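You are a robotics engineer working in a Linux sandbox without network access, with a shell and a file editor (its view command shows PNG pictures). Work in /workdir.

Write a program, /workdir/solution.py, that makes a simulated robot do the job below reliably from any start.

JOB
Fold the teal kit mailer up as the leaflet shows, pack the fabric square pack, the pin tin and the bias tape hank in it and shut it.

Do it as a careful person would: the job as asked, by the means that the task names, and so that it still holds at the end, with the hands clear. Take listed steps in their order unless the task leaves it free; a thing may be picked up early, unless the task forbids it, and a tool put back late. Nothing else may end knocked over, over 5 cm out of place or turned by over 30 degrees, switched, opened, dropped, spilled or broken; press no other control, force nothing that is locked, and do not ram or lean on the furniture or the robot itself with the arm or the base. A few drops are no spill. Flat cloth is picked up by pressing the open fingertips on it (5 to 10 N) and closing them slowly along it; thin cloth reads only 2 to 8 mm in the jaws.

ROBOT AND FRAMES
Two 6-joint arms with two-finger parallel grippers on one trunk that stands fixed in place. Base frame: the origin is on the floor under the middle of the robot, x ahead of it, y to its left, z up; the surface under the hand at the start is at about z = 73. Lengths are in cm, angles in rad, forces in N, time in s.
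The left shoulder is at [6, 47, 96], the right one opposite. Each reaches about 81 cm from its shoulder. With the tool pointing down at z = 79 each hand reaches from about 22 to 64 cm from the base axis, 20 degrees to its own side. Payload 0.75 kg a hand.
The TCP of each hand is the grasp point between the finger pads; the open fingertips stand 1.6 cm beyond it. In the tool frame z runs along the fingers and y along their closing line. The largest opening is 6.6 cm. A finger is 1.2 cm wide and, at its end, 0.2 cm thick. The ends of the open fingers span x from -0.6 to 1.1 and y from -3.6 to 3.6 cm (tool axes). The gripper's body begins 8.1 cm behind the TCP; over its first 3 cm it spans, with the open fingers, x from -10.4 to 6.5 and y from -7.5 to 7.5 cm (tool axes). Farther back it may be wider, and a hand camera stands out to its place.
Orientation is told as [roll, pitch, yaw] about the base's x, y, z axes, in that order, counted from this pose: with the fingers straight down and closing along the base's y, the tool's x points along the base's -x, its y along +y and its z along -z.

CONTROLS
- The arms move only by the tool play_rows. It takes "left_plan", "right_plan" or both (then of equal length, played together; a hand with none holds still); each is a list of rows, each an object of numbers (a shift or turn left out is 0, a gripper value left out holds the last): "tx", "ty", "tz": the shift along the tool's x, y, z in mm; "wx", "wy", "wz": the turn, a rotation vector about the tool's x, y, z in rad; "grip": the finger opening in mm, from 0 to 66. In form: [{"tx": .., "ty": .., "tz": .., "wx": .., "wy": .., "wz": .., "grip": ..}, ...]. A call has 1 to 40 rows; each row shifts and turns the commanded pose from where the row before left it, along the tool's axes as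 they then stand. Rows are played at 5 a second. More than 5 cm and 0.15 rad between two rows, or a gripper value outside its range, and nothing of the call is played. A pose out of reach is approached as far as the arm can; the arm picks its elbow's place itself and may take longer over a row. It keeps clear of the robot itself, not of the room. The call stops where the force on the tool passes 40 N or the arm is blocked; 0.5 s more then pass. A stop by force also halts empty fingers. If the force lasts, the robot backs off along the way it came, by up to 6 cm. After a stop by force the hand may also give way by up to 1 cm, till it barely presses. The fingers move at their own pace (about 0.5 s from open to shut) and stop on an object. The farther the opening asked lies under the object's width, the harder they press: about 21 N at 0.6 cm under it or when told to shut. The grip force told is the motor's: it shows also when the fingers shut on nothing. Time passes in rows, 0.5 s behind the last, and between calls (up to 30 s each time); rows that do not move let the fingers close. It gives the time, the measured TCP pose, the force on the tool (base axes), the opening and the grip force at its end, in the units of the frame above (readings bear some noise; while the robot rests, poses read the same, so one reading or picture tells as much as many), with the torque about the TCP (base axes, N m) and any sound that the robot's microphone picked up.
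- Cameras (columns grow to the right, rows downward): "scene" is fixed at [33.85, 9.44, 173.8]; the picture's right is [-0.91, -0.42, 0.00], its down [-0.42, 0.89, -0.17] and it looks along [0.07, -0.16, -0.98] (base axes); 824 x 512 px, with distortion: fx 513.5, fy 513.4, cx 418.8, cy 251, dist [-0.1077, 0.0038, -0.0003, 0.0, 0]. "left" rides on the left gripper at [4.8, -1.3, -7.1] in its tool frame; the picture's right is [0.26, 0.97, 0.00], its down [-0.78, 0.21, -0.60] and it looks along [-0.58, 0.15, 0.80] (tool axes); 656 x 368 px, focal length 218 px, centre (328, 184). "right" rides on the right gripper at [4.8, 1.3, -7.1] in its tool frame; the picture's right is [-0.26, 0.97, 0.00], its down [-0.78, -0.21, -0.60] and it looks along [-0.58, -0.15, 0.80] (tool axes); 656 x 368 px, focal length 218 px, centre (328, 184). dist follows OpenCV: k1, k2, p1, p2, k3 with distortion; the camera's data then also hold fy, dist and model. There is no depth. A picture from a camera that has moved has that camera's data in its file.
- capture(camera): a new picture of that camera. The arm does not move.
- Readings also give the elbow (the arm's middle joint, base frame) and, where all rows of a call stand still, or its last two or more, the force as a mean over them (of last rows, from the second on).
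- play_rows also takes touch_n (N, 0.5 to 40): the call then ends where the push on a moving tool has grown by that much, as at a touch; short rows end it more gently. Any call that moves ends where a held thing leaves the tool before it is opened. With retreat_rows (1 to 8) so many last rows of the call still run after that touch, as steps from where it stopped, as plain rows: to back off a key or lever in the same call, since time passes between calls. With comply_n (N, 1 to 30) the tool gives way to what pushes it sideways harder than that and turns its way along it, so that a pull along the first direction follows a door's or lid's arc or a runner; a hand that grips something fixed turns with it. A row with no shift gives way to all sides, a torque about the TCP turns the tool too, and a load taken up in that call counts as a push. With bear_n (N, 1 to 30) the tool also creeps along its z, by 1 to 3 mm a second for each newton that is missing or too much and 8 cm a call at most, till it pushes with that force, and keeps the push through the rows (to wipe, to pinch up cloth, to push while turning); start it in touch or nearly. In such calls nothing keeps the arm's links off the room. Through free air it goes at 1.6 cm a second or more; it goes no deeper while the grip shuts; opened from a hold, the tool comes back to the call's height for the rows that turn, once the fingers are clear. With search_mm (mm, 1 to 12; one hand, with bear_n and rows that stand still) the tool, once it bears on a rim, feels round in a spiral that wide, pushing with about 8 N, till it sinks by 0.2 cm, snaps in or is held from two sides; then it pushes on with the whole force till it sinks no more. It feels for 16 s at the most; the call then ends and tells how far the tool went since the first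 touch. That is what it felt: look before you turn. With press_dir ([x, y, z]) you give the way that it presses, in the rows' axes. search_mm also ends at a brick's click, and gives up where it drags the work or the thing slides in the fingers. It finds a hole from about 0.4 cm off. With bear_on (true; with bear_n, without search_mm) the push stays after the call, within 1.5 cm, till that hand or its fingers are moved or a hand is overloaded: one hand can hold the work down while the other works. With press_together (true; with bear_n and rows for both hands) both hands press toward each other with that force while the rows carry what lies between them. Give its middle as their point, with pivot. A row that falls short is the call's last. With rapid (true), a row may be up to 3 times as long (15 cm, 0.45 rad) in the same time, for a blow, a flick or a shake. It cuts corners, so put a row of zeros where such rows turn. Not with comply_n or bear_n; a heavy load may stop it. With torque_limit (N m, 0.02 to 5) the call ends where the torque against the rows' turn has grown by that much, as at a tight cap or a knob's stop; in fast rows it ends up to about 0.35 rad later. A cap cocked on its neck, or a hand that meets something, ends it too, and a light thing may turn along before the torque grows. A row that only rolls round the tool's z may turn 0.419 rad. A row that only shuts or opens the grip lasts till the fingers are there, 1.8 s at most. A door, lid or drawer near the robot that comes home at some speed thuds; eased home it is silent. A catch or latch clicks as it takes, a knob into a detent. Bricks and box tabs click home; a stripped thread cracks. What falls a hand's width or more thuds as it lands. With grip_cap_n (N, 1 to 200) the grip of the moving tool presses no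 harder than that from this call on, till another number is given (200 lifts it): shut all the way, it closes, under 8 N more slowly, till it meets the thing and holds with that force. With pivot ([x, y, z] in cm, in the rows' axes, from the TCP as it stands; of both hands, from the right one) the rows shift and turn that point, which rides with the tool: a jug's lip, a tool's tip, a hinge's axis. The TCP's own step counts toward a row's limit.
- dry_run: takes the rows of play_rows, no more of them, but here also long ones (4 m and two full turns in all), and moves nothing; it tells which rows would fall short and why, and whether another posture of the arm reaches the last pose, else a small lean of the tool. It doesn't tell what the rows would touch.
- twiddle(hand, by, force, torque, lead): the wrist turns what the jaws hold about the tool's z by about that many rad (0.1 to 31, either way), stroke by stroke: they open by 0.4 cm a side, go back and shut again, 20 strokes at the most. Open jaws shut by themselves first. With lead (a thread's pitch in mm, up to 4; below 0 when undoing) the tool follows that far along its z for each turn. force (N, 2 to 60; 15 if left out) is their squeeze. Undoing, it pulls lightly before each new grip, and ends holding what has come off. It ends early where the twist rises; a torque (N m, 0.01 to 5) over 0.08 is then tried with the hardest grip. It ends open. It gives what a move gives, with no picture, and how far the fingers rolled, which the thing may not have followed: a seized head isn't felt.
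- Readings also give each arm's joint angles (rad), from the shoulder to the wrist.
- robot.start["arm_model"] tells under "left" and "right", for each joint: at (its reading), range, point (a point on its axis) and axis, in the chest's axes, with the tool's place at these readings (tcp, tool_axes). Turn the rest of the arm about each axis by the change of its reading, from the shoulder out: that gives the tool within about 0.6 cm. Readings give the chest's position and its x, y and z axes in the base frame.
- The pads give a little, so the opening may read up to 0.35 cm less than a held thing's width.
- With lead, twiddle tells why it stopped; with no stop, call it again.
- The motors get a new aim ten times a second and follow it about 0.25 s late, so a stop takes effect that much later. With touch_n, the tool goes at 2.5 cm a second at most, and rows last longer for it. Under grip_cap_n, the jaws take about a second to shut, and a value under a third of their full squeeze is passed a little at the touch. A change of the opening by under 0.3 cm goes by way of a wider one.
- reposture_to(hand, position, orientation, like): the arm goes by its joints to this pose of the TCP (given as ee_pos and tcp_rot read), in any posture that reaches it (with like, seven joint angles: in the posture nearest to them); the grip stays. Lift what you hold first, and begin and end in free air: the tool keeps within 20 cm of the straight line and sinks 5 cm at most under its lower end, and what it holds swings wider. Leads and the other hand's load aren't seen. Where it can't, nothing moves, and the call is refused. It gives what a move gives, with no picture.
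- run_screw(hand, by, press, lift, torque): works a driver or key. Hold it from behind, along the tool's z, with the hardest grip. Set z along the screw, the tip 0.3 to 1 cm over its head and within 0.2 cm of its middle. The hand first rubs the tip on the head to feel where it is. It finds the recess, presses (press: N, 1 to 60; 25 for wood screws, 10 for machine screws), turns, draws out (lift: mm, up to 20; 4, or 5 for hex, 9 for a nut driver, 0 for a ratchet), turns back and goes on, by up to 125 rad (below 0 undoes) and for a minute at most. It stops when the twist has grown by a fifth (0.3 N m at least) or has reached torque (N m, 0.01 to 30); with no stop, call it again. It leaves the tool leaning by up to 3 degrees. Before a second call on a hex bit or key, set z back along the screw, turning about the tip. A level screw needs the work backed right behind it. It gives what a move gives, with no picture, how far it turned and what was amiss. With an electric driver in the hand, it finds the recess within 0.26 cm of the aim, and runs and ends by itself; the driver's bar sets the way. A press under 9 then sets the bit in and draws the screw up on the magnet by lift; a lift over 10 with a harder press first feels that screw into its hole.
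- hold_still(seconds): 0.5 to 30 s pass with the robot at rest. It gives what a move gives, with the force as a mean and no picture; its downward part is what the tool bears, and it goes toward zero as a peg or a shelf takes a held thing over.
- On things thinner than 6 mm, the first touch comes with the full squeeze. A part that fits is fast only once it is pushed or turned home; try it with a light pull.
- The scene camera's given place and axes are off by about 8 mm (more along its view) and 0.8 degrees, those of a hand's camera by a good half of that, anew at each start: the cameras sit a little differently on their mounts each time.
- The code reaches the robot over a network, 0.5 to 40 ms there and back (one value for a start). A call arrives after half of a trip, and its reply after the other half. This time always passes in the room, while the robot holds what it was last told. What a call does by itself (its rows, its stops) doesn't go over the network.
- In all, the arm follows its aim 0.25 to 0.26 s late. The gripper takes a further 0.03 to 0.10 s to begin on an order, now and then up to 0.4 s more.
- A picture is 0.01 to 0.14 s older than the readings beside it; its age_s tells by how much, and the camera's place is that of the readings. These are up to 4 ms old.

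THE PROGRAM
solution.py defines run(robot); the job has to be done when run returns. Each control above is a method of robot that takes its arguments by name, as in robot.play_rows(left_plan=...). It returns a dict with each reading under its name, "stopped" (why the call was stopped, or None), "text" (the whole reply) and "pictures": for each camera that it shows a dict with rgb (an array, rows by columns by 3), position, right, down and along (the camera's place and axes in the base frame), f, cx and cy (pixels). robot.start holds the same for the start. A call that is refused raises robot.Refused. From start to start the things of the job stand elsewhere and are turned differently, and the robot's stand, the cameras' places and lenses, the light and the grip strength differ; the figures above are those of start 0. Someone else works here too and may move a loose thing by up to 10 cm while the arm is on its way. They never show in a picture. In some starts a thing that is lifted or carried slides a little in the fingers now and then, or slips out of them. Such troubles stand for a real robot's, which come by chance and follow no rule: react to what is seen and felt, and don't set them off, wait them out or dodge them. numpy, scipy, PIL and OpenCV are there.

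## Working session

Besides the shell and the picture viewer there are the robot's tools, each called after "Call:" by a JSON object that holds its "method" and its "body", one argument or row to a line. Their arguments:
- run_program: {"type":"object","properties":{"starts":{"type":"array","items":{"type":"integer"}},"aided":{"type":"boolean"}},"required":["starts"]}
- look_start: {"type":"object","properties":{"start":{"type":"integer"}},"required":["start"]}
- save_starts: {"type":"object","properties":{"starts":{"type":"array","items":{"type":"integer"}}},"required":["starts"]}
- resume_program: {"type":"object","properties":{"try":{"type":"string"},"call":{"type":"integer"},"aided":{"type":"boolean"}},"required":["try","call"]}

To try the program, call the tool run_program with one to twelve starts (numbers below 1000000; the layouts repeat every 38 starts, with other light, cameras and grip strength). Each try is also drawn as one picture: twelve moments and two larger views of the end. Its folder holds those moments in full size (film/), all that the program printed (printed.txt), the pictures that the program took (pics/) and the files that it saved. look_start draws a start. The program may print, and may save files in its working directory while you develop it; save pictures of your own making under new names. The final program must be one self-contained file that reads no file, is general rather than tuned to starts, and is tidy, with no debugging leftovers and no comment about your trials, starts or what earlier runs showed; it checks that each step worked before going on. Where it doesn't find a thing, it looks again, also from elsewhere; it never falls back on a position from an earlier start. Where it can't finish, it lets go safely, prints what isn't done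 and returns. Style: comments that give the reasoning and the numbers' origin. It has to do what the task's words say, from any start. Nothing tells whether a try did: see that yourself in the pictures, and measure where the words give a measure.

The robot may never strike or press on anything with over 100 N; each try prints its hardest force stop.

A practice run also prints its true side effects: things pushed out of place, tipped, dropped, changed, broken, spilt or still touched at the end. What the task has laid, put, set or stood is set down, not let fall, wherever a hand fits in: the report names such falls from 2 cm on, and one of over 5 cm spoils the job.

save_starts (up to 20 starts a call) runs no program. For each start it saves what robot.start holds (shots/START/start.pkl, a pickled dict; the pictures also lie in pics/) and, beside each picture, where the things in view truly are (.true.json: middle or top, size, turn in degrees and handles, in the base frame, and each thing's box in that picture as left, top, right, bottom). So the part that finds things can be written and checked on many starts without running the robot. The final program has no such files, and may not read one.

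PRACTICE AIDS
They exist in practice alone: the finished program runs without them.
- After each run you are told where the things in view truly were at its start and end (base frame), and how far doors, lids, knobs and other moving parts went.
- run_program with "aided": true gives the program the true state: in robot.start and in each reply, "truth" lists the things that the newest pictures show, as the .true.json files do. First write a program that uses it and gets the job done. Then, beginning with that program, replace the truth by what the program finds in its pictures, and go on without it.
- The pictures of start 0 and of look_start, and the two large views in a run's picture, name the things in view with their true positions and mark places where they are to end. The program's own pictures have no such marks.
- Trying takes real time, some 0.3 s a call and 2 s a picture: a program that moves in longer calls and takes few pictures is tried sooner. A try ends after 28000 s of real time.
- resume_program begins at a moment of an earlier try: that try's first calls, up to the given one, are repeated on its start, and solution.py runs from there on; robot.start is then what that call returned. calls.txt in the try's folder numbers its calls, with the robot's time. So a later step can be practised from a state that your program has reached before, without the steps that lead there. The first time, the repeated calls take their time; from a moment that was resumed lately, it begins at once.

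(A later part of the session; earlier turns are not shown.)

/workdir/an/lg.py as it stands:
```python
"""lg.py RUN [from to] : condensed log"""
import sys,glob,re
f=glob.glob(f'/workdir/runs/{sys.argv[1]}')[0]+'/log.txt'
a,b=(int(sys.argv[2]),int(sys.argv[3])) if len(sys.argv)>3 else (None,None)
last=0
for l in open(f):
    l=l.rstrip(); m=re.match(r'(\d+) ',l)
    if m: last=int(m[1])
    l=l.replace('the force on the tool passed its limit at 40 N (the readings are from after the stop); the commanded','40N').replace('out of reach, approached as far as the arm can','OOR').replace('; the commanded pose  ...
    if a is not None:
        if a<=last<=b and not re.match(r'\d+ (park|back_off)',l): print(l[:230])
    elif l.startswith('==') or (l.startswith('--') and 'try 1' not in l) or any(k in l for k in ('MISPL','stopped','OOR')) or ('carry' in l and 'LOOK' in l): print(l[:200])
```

View /workdir/tmp/a.png

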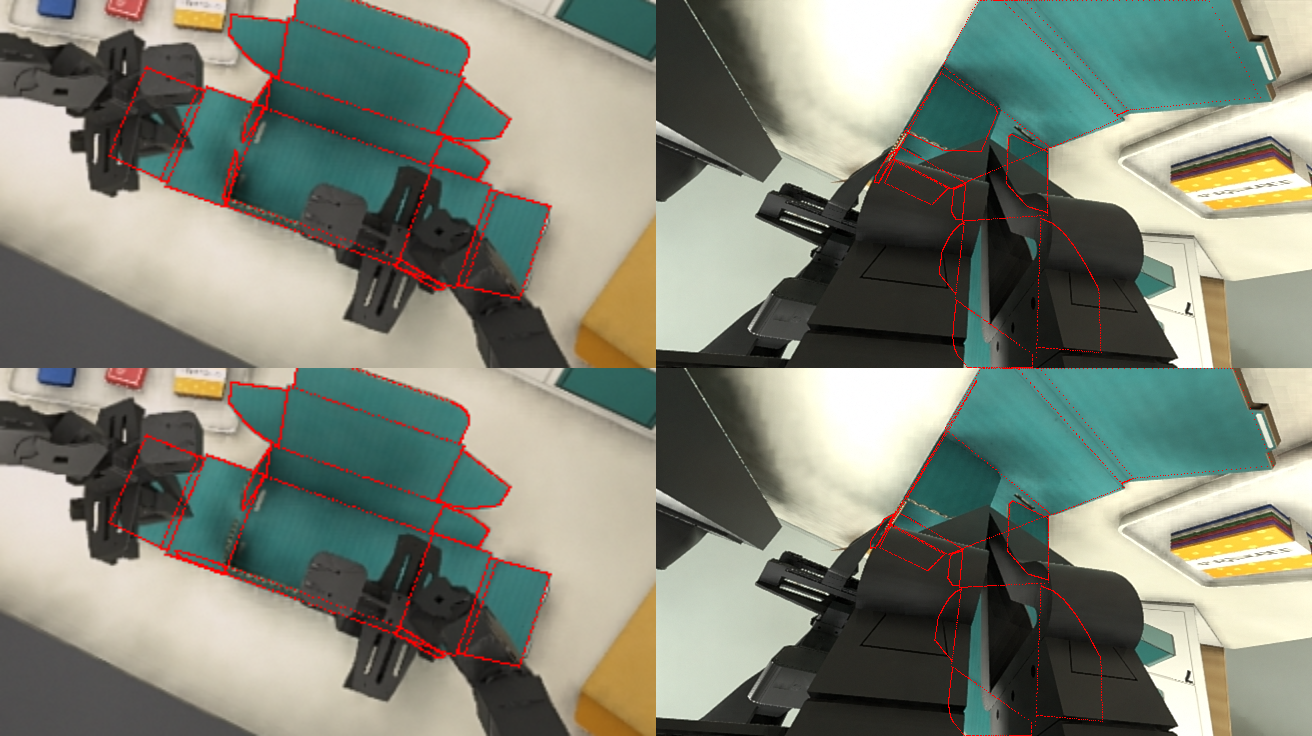

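```bash
cd /workdir; python an/lg.py 080_start33 395 470 | cut -c1-175 | grep -v "reach:" | head -60
```

```text
395 pick:1498 l 16.3,23.2,1.9 e 0.6,-0.1,1.2 F -35,10,7 g5.70
396 pick:1499 l 16.4,23.2,1.9 e 0.7,-0.1,1.2 F -26,6,8 g3.66 BTH<57.8,10.3,74.2,-94.0,0.0>
397 pack:1535 l 16.1,23.3,7.3 e 0.4,-0.1,0.7 F 22,-5,-3 g3.66 BTH<57.5,10.4,79.5,-94.0,0.0>
399 pack:1540 l -0.5,-4.9,9.6 e -0.4,0.2,-0.5 F -13,14,0 g3.66 BTH<33.3,-12.1,81.6,-19.0,13.0>
400 pack:1542 LOOK l(0.96,0.20) ok 35.4,-7.0,-17.9 err 0.0,0.2,0.1
402 pack:1544 l 0.2,-5.4,3.4 e -0.2,-0.1,0.0 F 2,-3,3 g3.66 BTH<33.8,-12.5,75.4,-21.0,14.0>
403 pack:1545 l 0.6,-5.7,2.4 e 0.2,-0.5,1.3 F 4,-7,14 g3.66 BTH<34.0,-13.0,74.5,-20.0,14.0>
404 pack:1555 l -0.3,-3.7,10.0 e -0.2,0.1,-0.2 F 11,-14,-3 g4.67 |35.2,-7.5,-16.0,0.0,0.0| FSP<36.1,-7.4,74.1,-20.0,0.0> BTH<34.0,-13.0,74.1,-20.0,0.0>
== shut the lid call 405 t 944.4
-- try 1 call 405
406 lower_lid:1623 l 7.8,13.9,18.9 e 0.1,0.2,-0.2 F 4,-1,4 g3.99
407 lower_lid:1624 LOOK l(0.63,0.08) ok 35.2,-6.9,-14.6 err -0.0,0.6,1.4 LFE:86/90
408 lower_lid:1623 r 6.9,-13.9,19.0 e -0.0,-0.1,-0.1 F 1,1,3 g3.99
409 lower_lid:1624 LOOK r(0.58,0.04) ok 34.9,-7.0,-15.8 err -0.3,0.5,0.2 LBE:86/90 RBE:83/90 RT:76/80
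410 lower_lid:1626 l 6.1,11.6,13.6 e -0.1,-0.0,0.1 F -11,6,-0 g0.17 PT<37.4,-2.5,74.1,-15.0,0.0>
410 lower_lid:1626 r 5.8,-11.6,13.5 e 0.1,-0.0,-0.0 F -8,-7,1 g0.20
411 lower_lid:1630 l 2.6,8.2,13.8 e 0.1,0.1,0.2 F -10,10,1 g0.33 RW=96 LW=94
411 lower_lid:1630 r 2.8,-8.1,13.6 e 0.2,-0.0,0.0 F -3,-9,1 g0.38
412 lower_lid:1637 l 1.4,8.0,13.2 e -0.1,-0.1,0.2 F 11,-11,-1 g0.33 L=9
412 lower_lid:1637 r 1.8,-8.3,13.0 e 0.3,-0.1,0.0 F 1,3,4 g0.38
413 lower_lid:1637 l 0.4,7.8,12.6 e -0.1,-0.3,0.4 F 9,-10,-0 g0.34 L=17
413 lower_lid:1637 r 0.8,-8.2,12.3 e 0.3,-0.1,0.0 F -0,2,5 g0.38
414 lower_lid:1637 l -0.4,7.8,11.6 e -0.1,-0.3,0.3 F 2,-1,5 g0.34 |35.5,-7.7,-15.0,0.0,0.0| L=24 LI=99
414 lower_lid:1637 r 0.1,-8.2,11.4 e 0.4,-0.1,0.0 F 2,3,6 g0.38
415 lower_lid:1637 l -1.1,7.9,10.6 e -0.1,-0.2,0.3 F 1,-2,6 g0.38 L=34
415 lower_lid:1637 r -0.5,-8.2,10.3 e 0.5,-0.1,0.0 F 1,3,4 g0.34
416 lower_lid:1637 l -1.7,7.9,9.4 e -0.2,-0.3,0.2 F 1,-4,5 g0.36 |35.7,-7.6,-15.0,0.0,0.0| LW=92 L=42
416 lower_lid:1637 r -1.1,-8.3,9.3 e 0.4,-0.0,0.0 F 2,-6,4 g0.30
417 lower_lid:1638 r -3.7,-9.0,10.5 e 0.7,11.0,-2.1 F -1,6,-7 g1.19 right hand OOR: row 5 (row 5: the arm would meet the robot's body; short by 0.5 cm and 0.0 rad) |35.3,-7.8,
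417 lower_lid:1638 l -1.7,7.7,9.6 e -0.2,-0.6,0.4 F -4,8,5 g0.19
419 bend_tuck:1648 r -4.5,-10.2,17.9 e -0.2,0.2,0.8 F -2,-4,-7 g3.03 |36.3,-7.3,-14.0,0.1,0.0| FSP<35.7,-7.6,74.2,-27.0,0.0> PT<37.9,-2.4,74.1,-17.0,0.0> BTH<33.3,-12.8,74.1,-
420 bend_tuck:1652 LOOK r(0.88,0.03) ok 35.3,-7.1,-10.8 err -1.0,0.2,3.2 L:46/42 RT:76/81 RW:94/88 [L=46]
421 bend_tuck:1654 r -4.6,-8.4,17.0 e -0.0,-0.0,0.1 F -4,-3,6 g3.03
422 bend_tuck:1655 r -4.3,-6.4,17.2 e 0.2,0.0,0.2 F -4,-6,8 g0.18 T=2
423 bend_tuck:1658 l -4.5,19.4,12.7 e 0.0,-0.0,0.1 F -2,1,-6 g1.18 |36.2,-7.1,-14.0,0.1,0.0| LW=88
424 bend_tuck:1660 l -1.1,11.1,9.3 e -0.1,0.0,0.2 F -9,5,4 g5.56
425 press_on:1000 LOOK l(0.95,0.00) ok 35.8,-6.9,-13.1 err -0.4,0.2,-0.1 LW:91/88 RFE:84/90 RT:76/81 RW:93/88
426 press_on:1001 l -1.0,9.8,7.9 e -0.0,0.3,0.1 F -9,5,2 g5.56
427 press_on:1002 l -0.9,8.9,7.0 e 0.1,0.2,-0.1 F -5,5,25 g5.56 B=91
428 bend_tuck:1662 r -6.9,-6.6,14.3 e 0.2,-0.2,0.4 F 2,-1,6 g0.19 H -3,5,25 LW=91 L=57
430 bend_tuck:1665 r -6.4,-6.5,13.2 e -0.4,-0.1,-0.2 F -4,-2,-2 g0.20 H -5,5,25 T=49 L=49
431 bend_tuck:1666 r -4.9,-6.6,10.9 e -0.2,-0.2,-0.3 F 4,0,-3 g0.20 H -3,5,24 T=92
433 bend_tuck:1668 r -6.3,-17.4,13.3 e -0.0,0.0,0.1 F 3,2,3 g4.47 H -2,4,25 LW=88 L=46 T=53
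434 bend_tuck:1670 LOOK r(0.76,0.00) ok 36.2,-6.6,-13.6 err 0.0,0.6,0.4 RFE:84/90 RT:76/81 RW:93/88 [L=45] [T=54]
435 tuck_in:1680 r -7.8,-1.7,16.1 e 0.1,-0.3,-0.1 F -1,-10,-0 g5.40 H -3,3,24
436 tuck_in:1681 LOOK r(0.74,0.00) ok 36.0,-6.9,-13.4 err -0.2,0.3,0.6 RT:76/81 RW:93/88
437 tuck_in:1684 r -6.8,-1.1,13.6 e -0.0,-0.1,0.0 F -0,2,5 g5.40 H -2,3,25
438 tuck_in:1684 r -6.6,-0.9,12.7 e -0.0,0.1,-0.0 F -1,2,5 g5.40 H -2,4,24 T=65
439 tuck_in:1684 r -6.2,-1.0,11.6 e -0.1,0.0,-0.0 F 1,2,6 g5.40 H -2,3,23 T=79
440 tuck_in:1684 r -5.6,-1.0,10.8 e -0.2,-0.0,-0.1 F -5,-11,3 g5.42 H -1,3,22 T=92
441 tuck_in:1684 r -4.8,-1.0,10.3 e -0.2,0.1,-0.1 F -6,-13,2 g5.42 H -2,3,24 T=104
442 tuck_in:1684 r -5.0,-0.8,9.0 e -0.0,0.2,0.1 F 1,3,8 g5.47 H -2,3,24 T=107 LW=90 L=53
443 tuck_in:1684 r -5.2,-0.8,8.5 e -0.0,0.2,0.3 F -2,0,9 g5.45 H -2,3,23 T=104 L=58
444 tuck_in:1684 r -5.3,-0.8,7.7 e 0.1,0.2,0.2 F -2,-1,11 g5.43 H -1,4,23 L=64
446 tuck_in:1684 r -5.5,-0.8,6.9 e 0.1,0.2,0.3 F -0,3,2 g5.43 H 5,2,14 stopped in row 1 (right hand): the held thing left the tool T=102 L=70
447 tuck_in:1691 r -0.0,-0.9,8.7 e 0.1,0.1,0.4 F -2,-9,0 g6.21 H 0,2,17
448 tuck_in:1691 r -0.0,-0.9,8.6 e 0.2,0.1,0.5 F -4,-11,1 g6.21 H -0,2,16
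449 tuck_in:1691 r 0.1,-0.7,8.6 e 0.4,0.3,1.0 F -5,-11,8 g6.22 H 0,2,17
450 tuck_in:1691 r -0.0,-0.8,8.1 e 0.4,0.2,1.1 F -5,-12,9 g6.19 H -0,3,16 LW=89 L=76 T=100
451 tuck_in:1691 r -0.2,-0.7,7.3 e 0.2,0.3,0.9 F 1,1,14 g6.16 H 1,1,16 L=83 T=95
```

```bash
cd /workdir; python an/lg.py 080_start12 476 500 | cut -c1-250 | head -24; echo; python an/lg.py 080_start1 455 478 | cut -c1-250 | head -24
```

```text
477 pack:1544 l 0.6,-5.0,3.1 e 0.2,0.3,-0.2 F 1,1,5 g3.67 BTH<36.4,-8.8,76.2,180.0,13.0>
478 pack:1545 l 0.8,-6.2,3.0 e 0.4,-0.9,1.9 F -0,-0,18 g3.67 |35.8,-4.1,0.0,0.0,0.0| FSP<36.7,-6.1,75.4,178.0,33.0> PT<36.6,1.2,74.1,-176.0,0.0> BTH<36.6,-10.0,76.2,-180.0,15.0>
479 pack:1555 l -0.4,-3.8,10.0 e -0.3,-0.0,-0.1 F 6,-15,-3 g4.68 |35.5,-4.0,0.0,0.0,0.0| FSP<36.4,-4.5,74.1,179.0,0.0> PT<36.4,1.5,74.1,-176.0,0.0> BTH<36.3,-9.6,74.1,179.0,0.0>
== shut the lid call 480 t 1081.7
-- try 1 call 480
481 lower_lid:1623 l 7.1,13.7,19.1 e 0.1,0.0,0.0 F 2,0,3 g4.00
482 lower_lid:1624 LOOK l(0.74,0.05) ok 35.8,-3.7,1.6 err 0.3,0.3,1.6 L:-4/-0 RT:73/80
483 lower_lid:1623 r 6.9,-13.8,18.8 e 0.1,0.1,-0.3 F 2,1,4 g3.99
484 lower_lid:1624 LOOK r(0.68,0.04) ok 35.5,-3.7,1.0 err 0.0,0.3,1.0 L:-3/-0 LBE:85/90 RBE:84/90 RT:74/80
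485 lower_lid:1626 l 6.0,11.6,13.5 e 0.2,0.0,0.0 F -2,2,1 g0.19
485 lower_lid:1626 r 5.7,-11.5,13.6 e 0.1,0.1,0.1 F -9,-6,0 g0.20
486 lower_lid:1630 l 2.3,8.2,13.6 e -0.1,0.1,-0.1 F -6,9,0 g0.36 |35.0,-3.8,0.0,0.1,0.0| FSP<35.9,-4.4,74.2,178.0,0.0> PT<35.8,1.6,74.1,-177.0,0.0> BTH<35.9,-9.4,74.1,179.0,0.0> RW=94 LW=96
486 lower_lid:1630 r 2.2,-8.0,13.6 e -0.2,0.1,-0.1 F -6,-8,-1 g0.36
487 lower_lid:1637 l 1.0,7.9,13.2 e -0.2,-0.2,0.2 F 6,-13,-2 g0.36 L=8
487 lower_lid:1637 r 1.0,-8.0,13.0 e -0.3,0.2,0.0 F 6,11,-3 g0.37
488 lower_lid:1637 l -0.0,7.9,12.3 e -0.2,-0.2,0.2 F 1,-3,3 g0.36 L=16
488 lower_lid:1637 r -0.2,-8.0,12.3 e -0.4,0.1,0.1 F 1,2,6 g0.37
489 lower_lid:1637 l -1.0,8.0,11.3 e -0.3,-0.1,0.1 F 0,-3,4 g0.36 |35.3,-3.9,-1.0,0.1,1.0| L=24
489 lower_lid:1637 r -1.0,-7.9,11.4 e -0.4,0.2,0.2 F 0,3,6 g0.38
490 lower_lid:1637 l -1.6,8.0,10.3 e -0.3,-0.2,0.2 F 1,-4,3 g0.36 FSP<36.2,-4.4,74.3,178.0,1.0> L=34
490 lower_lid:1637 r -1.6,-7.9,10.3 e -0.3,0.2,0.2 F 1,3,5 g0.42
491 lower_lid:1637 l -2.2,8.1,9.0 e -0.3,-0.1,0.1 F 0,-5,2 g0.36 RW=92 LW=94 L=44
491 lower_lid:1637 r -2.1,-8.0,9.1 e -0.2,0.2,0.2 F 1,5,5 g0.41
492 lower_lid:1638 r -6.4,-13.9,11.7 e 0.0,0.0,0.0 F -0,-4,3 g1.33 stopped in row 15 (right hand): 40N pose is |32.6,-10.6,-4.0,2.3,17.0| FSP<32.4,-10.7,76.4,176.0,17.0> PT<32.2,-4.7,75.7,-179.0,17.0> BTH<31.0,-15.8,76.4,166.0,17.

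455 carry:1071 LOOK s(0.37,0.06) l(0.97,0.01) r(0.97,0.02) ok 36.5,-9.7,-16.9 err 1.5,0.2,0.1 LBE:83/90 LT:75/80 RBE:83/90 RT:75/80 RW:91/96
456 carry:1068 l 1.3,8.1,13.6 e -0.3,-0.1,-0.1 F 14,-12,-2 g0.39 |34.5,-9.5,-18.0,0.1,0.0| FSP<34.8,-10.7,74.2,71.0,0.0> PT<36.6,-4.8,74.1,166.0,0.0> BTH<33.1,-14.9,74.9,161.0,28.0>
456 carry:1068 r 1.1,-7.7,13.3 e 0.0,-0.3,-0.4 F 0,0,1 g0.35
459 carry:1071 LOOK s(0.37,0.05) l(0.97,0.01) r(0.96,0.01) ok 36.0,-9.3,-17.3 err 1.5,0.2,0.7 LT:75/80 RBE:83/90 RT:75/80 RW:91/96
460 lower_lid:1637 l 0.8,8.1,12.9 e -0.3,0.0,-0.0 F 10,-11,-3 g0.40 |34.9,-9.7,-16.0,0.1,0.0| FSP<35.2,-10.8,74.2,73.0,0.0> BTH<33.7,-15.0,74.9,163.0,27.0> L=10
460 lower_lid:1637 r 1.2,-8.2,12.6 e 0.1,-0.1,-0.3 F 1,4,5 g0.38
461 lower_lid:1637 l -0.2,7.9,12.1 e -0.4,-0.2,-0.0 F 9,-10,-4 g0.41 |35.1,-9.8,-16.0,0.1,0.0| PT<37.0,-5.1,74.1,167.0,0.0> L=17 B=90
461 lower_lid:1637 r 0.1,-8.2,11.9 e -0.0,-0.1,-0.2 F 1,3,5 g0.37
462 lower_lid:1637 l -1.0,8.0,11.2 e -0.3,-0.1,0.1 F 1,-3,5 g0.45 |35.3,-9.8,-16.0,0.1,1.0| LT=81 LI=99 L=25
462 lower_lid:1637 r -0.5,-8.2,11.0 e 0.2,-0.1,-0.1 F 1,4,5 g0.35
463 lower_lid:1637 l -1.6,7.9,10.3 e -0.2,-0.2,0.2 F 1,-2,5 g0.46 L=34
463 lower_lid:1637 r -1.2,-8.3,9.9 e 0.1,-0.1,-0.1 F 0,0,2 g0.35
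464 lower_lid:1637 l -2.2,8.0,9.1 e -0.3,-0.2,0.2 F 1,-4,4 g0.41 RW=94 L=44
464 lower_lid:1637 r -1.7,-8.3,8.9 e 0.2,-0.0,0.0 F 1,-4,4 g0.33
465 lower_lid:1638 r -3.3,-9.6,9.4 e 1.5,10.4,-2.9 F 4,8,-14 g1.30 right hand OOR: row 5 (row 5: the arm would meet the robot's body; short by 0.5 cm and 0.0 rad) |33.3,-10.9,-28.0,0.9,5.0| FSP<32.9,-11.7,75.0,60.0,5.0> PT<35.6,-6
465 lower_lid:1638 l -2.4,7.0,9.9 e -0.6,-1.3,0.9 F -7,7,9 g0.30
467 bend_tuck:1648 r -5.1,-10.6,11.5 e -0.1,-0.2,-5.2 F -3,7,-4 g3.03 right hand OOR: row 1 (row 1: the arm would meet the robot's body; short by 3.0 cm and 0.122 rad) right hand OOR: row 4 (row 4: joint 6 at its end (1 is at the 
468 bend_tuck:1652 LOOK r(0.94,0.00) ok 35.5,-9.5,-17.5 err 0.6,0.7,0.5 LT:75/81 RFE:84/90 RT:75/80 [L=42]
469 bend_tuck:1654 r -4.5,-10.6,11.9 e 0.1,-2.2,-5.2 F -2,7,-4 g3.03 right hand OOR: row 1 (row 1: joint 6 at its end (1 is at the shoulder); short by 4.1 cm and 0.10
470 bend_tuck:1655 r -4.4,-10.9,12.1 e 0.2,-4.5,-5.0 F -1,7,-6 g3.03 right hand OOR: row 1 (row 1: joint 6 at its end (1 is at the shoulder); short by 4.4 cm and 0.14
472 let_go:1049 r -8.0,-13.7,16.5 e 0.3,-0.3,0.6 F 0,8,-4 g3.96
474 let_go:1049 l -7.1,7.9,11.8 e 0.0,0.0,0.0 F 4,-8,-6 g3.98 |34.9,-10.2,-18.0,0.0,0.0| LW=80 RW=79 L=20
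477 find_mailer:1713 LOOK s(0.39,0.08) ok 35.5,-9.6,-17.6 err 0.6,0.6,0.4 L:40/20 RFE:84/90 RBE:83/90 RO:86/90 RT:75/80 RW:90/79
-- try 2 call 478
```

```bash
cd /workdir; ls -t exp dev src_old | head -60 | tr '\n' ' '; ls runs | tr '\n' ' '; grep -l -i "wing" exp/* dev/* 2>/dev/null | tr '\n' ' '
```

```text
src_old: x_dev.py g_fold.py e_plan.py f_rig.py c_vision.py d_arms.py b_model.py a_geom.py w_tmp.py  exp: e34.py e33.py e32.py e31.py e30.py e29.py e28.py e27.py e26.py e25.py e24.py common.py e22.py e23.py e21.py e20.py e19.py old_fold.py e18.py roll.py e17.py e16.py e15.py e14.py e13.py e12.py e11.py e10.py e9.py e8.py e7.py e6.py e5.py e4.py e3.py e2.py  dev: e1.py lib0.py 003_start0 004_start0 005_start0 006_start0 007_start16 008_start16 009_start16 010_start16 011_start16 012_start16 013_start16 014_start16 015_start16 016_start16 017_start16 018_start16 019_start16 020_start12 020_start16 020_start18 021_start16 022_start16 023_start16 023_start18 024_start16 025_start16 026_start16 027_start15 028_start15 029_start15 030_start15 031_start15 032_start12 033_start12 034_start12 035_start12 036_start12 037_start12 038_start12 039_start12 040_start12 041_start12 042_start12 043_start12 044_start12 045_start12 046_start12 047_start12 048_start12 049_start12 050_start12 051_start12 052_start12 053_start12 054_start12 055_start12 056_start12 057_start12 058_start12 059_start12 060_start12 061_start12 062_start12 063_start12 064_start12 065_start12 066_start12 067_start12 068_start12 069_start12 070_start12 071_start12 072_start12 073_start12 074_start12 075_start12 076_start12 077_start12 078_start12 079_start12 080_start0 080_start1 080_start12 080_start16 080_start30 080_start33 exp/e10.py exp/e22.py exp/e23.py exp/e26.py exp/e27.py exp/e28.py exp/e29.py exp/e30.py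 exp/e31.py exp/e32.py exp/e33.py exp/e34.py exp/old_fold.py 
```

```bash
cd /workdir; for f in 27 28 29 30; do echo "## $f"; grep -n -i -E "def |wing" exp/e$f.py | cut -c1-190 | head -12; done
```

```text
## 27
1:def steps(rig, side, ways, n):
3:def experiment(rig):
7:    rig.move(L, on_wing(rig, L, 92, 0, 22, out=-1).but(push=-8 * Z))
9:    rig.move(L, on_wing(rig, L, 92, 0, 22, out=-1).but(push=-14 * Z), on_wing(rig, L, 93, 0, 22, out=-1, lid=-14).but(push=-14 * Z), step=1); see(rig); rig.cheat()
## 28
1:def experiment(rig):
3:    w = on_wing(rig, L, 97, 0, 22, out=-1, lid=-14).but(push=-10 * Z); rig.move(L, w.but(point=w.point - .4 * X), step=.3)
## 29
1:def steps(rig, side, ways, n):
3:def lid_way(rig, side, back, lid=0, press=10): return on_wing(rig, side, back, 0, 22, out=-1, lid=lid).but(push=-press * Z)
4:def do_roll(rig, side):
19:def experiment(rig):
## 30
1:def both(rig, make, rows, n=1, **k):
3:def over_wing(rig, side, wing, lid, grip=SHUT, back=0.):
4:    s = SIDES[side]; lean = np.interp(wing, (50, 95), (0, 12))
5:    folds = {'lid': lid, f'{side} wing': wing}
7:    point, axes = spot(rig, f'{side} wing', (19, s * 11.3, -max(grip - 1, 0) / 2), folds)
8:    # tool z toward the lid's hinge, x (camera) outward along the wing
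10:    return drawn_back(Way(point, axes @ local, grip, finger(s, gap), folds=folds, touching=(f'{side} wing',)), back)
11:def tuck_ways(rig, side):
14:def at_wing(rig, side, out, h, grip):
18:def experiment(rig):
20:    f = partial(over_wing, rig)
22:        rig.plan(h, [f(h, w, l) for w, l in ((0, 0), (30, 0), (60, 0), (96, 0))]); rig.reach(h, f(h, T.angle(f'{h} wing'), lid, 4, 6), make_room=False)
```

```bash
cd /workdir; python an/lg.py 080_start16 217 262 | cut -c1-150 | grep -E "lift|try" | head -24; echo; python an/lg.py 080_start12 548 560 | cut -c1-130;  python an/lg.py 080_start0 568 580 | cut -c1-130; grep -h "close:" runs/080_start{0,12}/log.txt | grep -v LOOK | grep " l " | cut -c1-150 | tail -9
```

```text
219 lift:1146 r -5.2,-4.2,2.4 e 0.4,-0.2,0.1 F 0,1,3 g6.60
220 lift:1147 LOOK r(0.99,0.01) ok 38.0,-14.9,7.5 err -0.1,0.4,0.5
221 lift:1148 r -5.4,-3.9,1.1 e 0.2,0.1,-0.0 F -5,-4,4 g6.60
222 lift:1149 LOOK r(0.99,0.01) ok 38.0,-14.9,7.4 err -0.1,0.4,0.4
223 lift:1150 r -5.3,-4.0,0.8 e 0.2,0.1,-0.0 F -3,-1,2 g6.60
224 lift:1151 r -5.2,-4.0,0.7 e 0.3,0.1,0.4 F 6,4,25 g6.51
225 lift:1153 r -6.9,-3.9,0.4 e 0.0,0.0,0.0 F -2,-0,6 g3.05 stopped in row 1 (right hand): the force on the tool passed its limit at 46 N (the reading
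-- try 4 call 233
234 lift:1146 r -5.5,-4.1,2.1 e 0.1,-0.1,-0.2 F -0,1,3 g6.61
235 lift:1147 LOOK r(0.99,0.01) ok 38.3,-14.8,7.6 err -0.2,0.4,-0.4
236 lift:1148 r -5.3,-4.0,1.2 e 0.2,0.1,0.1 F -5,-5,3 g6.61
237 lift:1149 LOOK r(0.99,0.01) ok 38.3,-14.8,7.6 err -0.2,0.4,-0.4
238 lift:1150 r -5.3,-3.8,0.8 e 0.3,0.2,-0.1 F -3,-2,4 g6.61
239 lift:1151 r -5.3,-3.8,0.6 e 0.2,0.2,0.3 F 4,4,25 g6.49
240 lift:1153 r -6.8,-3.7,0.4 e -1.3,0.3,0.1 F -7,0,37 g3.41
241 lift:1163 r -7.4,-4.2,5.4 e -0.1,-0.2,0.2 F -2,-2,-5 g6.62 |37.1,-15.7,8.0,0.1,0.0|
243 lift:1164 LOOK s(0.82,0.01) r(0.98,0.01) ok 37.1,-15.3,7.9 err -0.0,0.4,-0.1
-- try 5 call 243
244 lift:1146 r -5.7,-4.2,2.1 e -0.1,-0.2,-0.2 F 1,2,3 g6.62
245 lift:1147 LOOK r(0.99,0.01) ok 37.0,-15.3,7.9 err -0.1,0.4,-0.1
246 lift:1148 r -5.7,-4.2,0.8 e -0.1,-0.2,-0.3 F -4,-5,4 g6.62
247 lift:1149 LOOK r(0.99,0.01) ok 37.0,-15.3,7.9 err -0.1,0.4,-0.1
248 lift:1150 r -5.3,-3.9,0.8 e 0.2,0.1,-0.1 F -3,-4,3 g6.62
249 lift:1151 r -5.2,-4.0,0.7 e 0.3,0.1,0.4 F 7,2,29 g6.52

548 tuck_in:1691 r 0.6,-0.9,8.5 e 0.2,0.0,-0.1 F -6,-8,5 g6.22 H -1,1,22 T=103 L=69
549 tuck_in:1691 r 0.6,-0.8,8.5 e 0.3,0.2,0.1 F -6,-8,6 g6.24 H -2,1,22
550 tuck_in:1691 r 0.5,-1.0,7.9 e 0.4,0.0,-0.1 F -7,-7,6 g6.23 H -1,1,23 L=75 T=100
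551 tuck_in:1691 r 0.4,-0.9,7.4 e 0.4,0.1,0.0 F -6,-6,5 g6.24 H -1,2,21 L=83 T=96
552 tuck_in:1691 r 0.5,-0.9,7.3 e 0.5,0.1,0.5 F 2,2,18 g6.16 H -1,1,22
553 tuck_in:1691 r 0.5,-0.9,7.2 e 0.5,0.1,0.5 F -6,-7,22 g6.16 H -0,1,22
555 tuck_in:1693 r -6.6,-12.0,15.8 e 0.4,0.0,-0.2 F 6,6,-2 g6.21 H -0,3,21
558 tuck_in:1694 LOOK s(0.55,0.00) r(0.86,0.00) l(0.94,0.00) ok 34.7,-4.9,2.0 err -0.0,0.3,1.0 L:88/83 T:89/96 LT:73/81 LW:92/89 R
559 let_go:1049 l -0.9,13.6,10.7 e -0.1,-0.0,-0.3 F 4,-6,-7 g5.55
568 tuck_in:1691 r 0.4,-1.1,8.5 e 0.4,-0.1,0.1 F -4,-13,6 g6.28 H -1,0,23 T=102
569 tuck_in:1691 r 0.5,-1.0,8.5 e 0.6,-0.0,0.3 F -5,-12,7 g6.27 H -1,2,22
570 tuck_in:1691 r 0.4,-1.1,8.1 e 0.6,-0.1,0.3 F -6,-12,7 g6.23 H -2,1,23 L=73
571 tuck_in:1691 r 0.2,-1.1,7.1 e 0.5,-0.1,-0.1 F -6,-11,4 g6.25 H -0,-0,23 LT=82 L=85 T=94
572 tuck_in:1691 r 0.2,-1.0,6.5 e 0.5,-0.0,-0.0 F 2,2,12 g6.24 H -0,1,22 L=91 LW=88 T=88
573 tuck_in:1691 r 0.2,-1.1,6.5 e 0.5,-0.1,-0.0 F 4,9,19 g6.22 H -0,1,21
575 tuck_in:1693 r -6.9,-12.0,16.0 e 0.1,-0.0,-0.0 F 3,9,-2 g6.27 H 1,0,22
578 tuck_in:1694 LOOK s(0.53,0.00) r(0.77,0.00) l(0.96,0.00) ok 42.2,-1.1,-12.2 err 0.2,0.1,-0.2 L:96/91 LT:73/83 RFE:81/90 [L=96]
579 let_go:1049 l -1.4,13.2,11.1 e -0.1,-0.1,0.1 F 11,-3,-6 g5.57
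383 close:1356 l -2.6,7.0,7.3 e -0.0,-0.1,-0.0 F -4,8,5 g4.74 H -1,3,15 LT=75 LFE=89 LO=76 LBE=89 
384 close:1356 l -2.7,5.6,6.3 e -0.1,0.1,-0.1 F -6,13,4 g4.45 H -0,4,16 LT=78 LO=90 
385 close:1356 l -2.8,6.0,5.0 e -0.2,-0.0,-0.1 F -5,12,5 g3.50 H -0,3,16 |37.1,-11.3,2.0,0.1,0.0| LT=92 LI=33 
386 close:1356 l -2.7,6.5,4.0 e -0.3,-0.3,0.2 F -4,10,4 g2.80 H 1,2,17 |37.1,-11.5,2.0,0.1,0.0| LT=99 LI=46 
388 close:1358 l -2.2,6.4,2.9 e -0.6,-0.5,0.3 F -5,12,5 g2.81 H 9,4,5 |37.0,-11.6,0.0,0.0,0.0| LI=56 
389 close:1358 l -1.6,6.5,1.7 e -0.7,-0.5,0.1 F -7,13,5 g3.01 H 9,4,6 LI=61 
390 close:1359 l -1.4,8.5,2.1 e -0.5,-0.6,0.7 F 5,-15,-1 g0.87 H 8,2,6 |37.1,-11.8,0.0,0.0,0.0| LI=111 LT=69 
391 close:1363 l -1.4,8.4,1.9 e -0.5,-0.1,0.5 F -10,21,32 g0.93 H 7,2,6 heard: click, click LI=100 LT=80 
392 close:1368 l -1.5,8.7,0.7 e 0.0,0.0,0.0 F 3,-8,-0 g2.99 stopped in row 2 (left hand): the force on the tool passed its limit at 40 N (the readings
```

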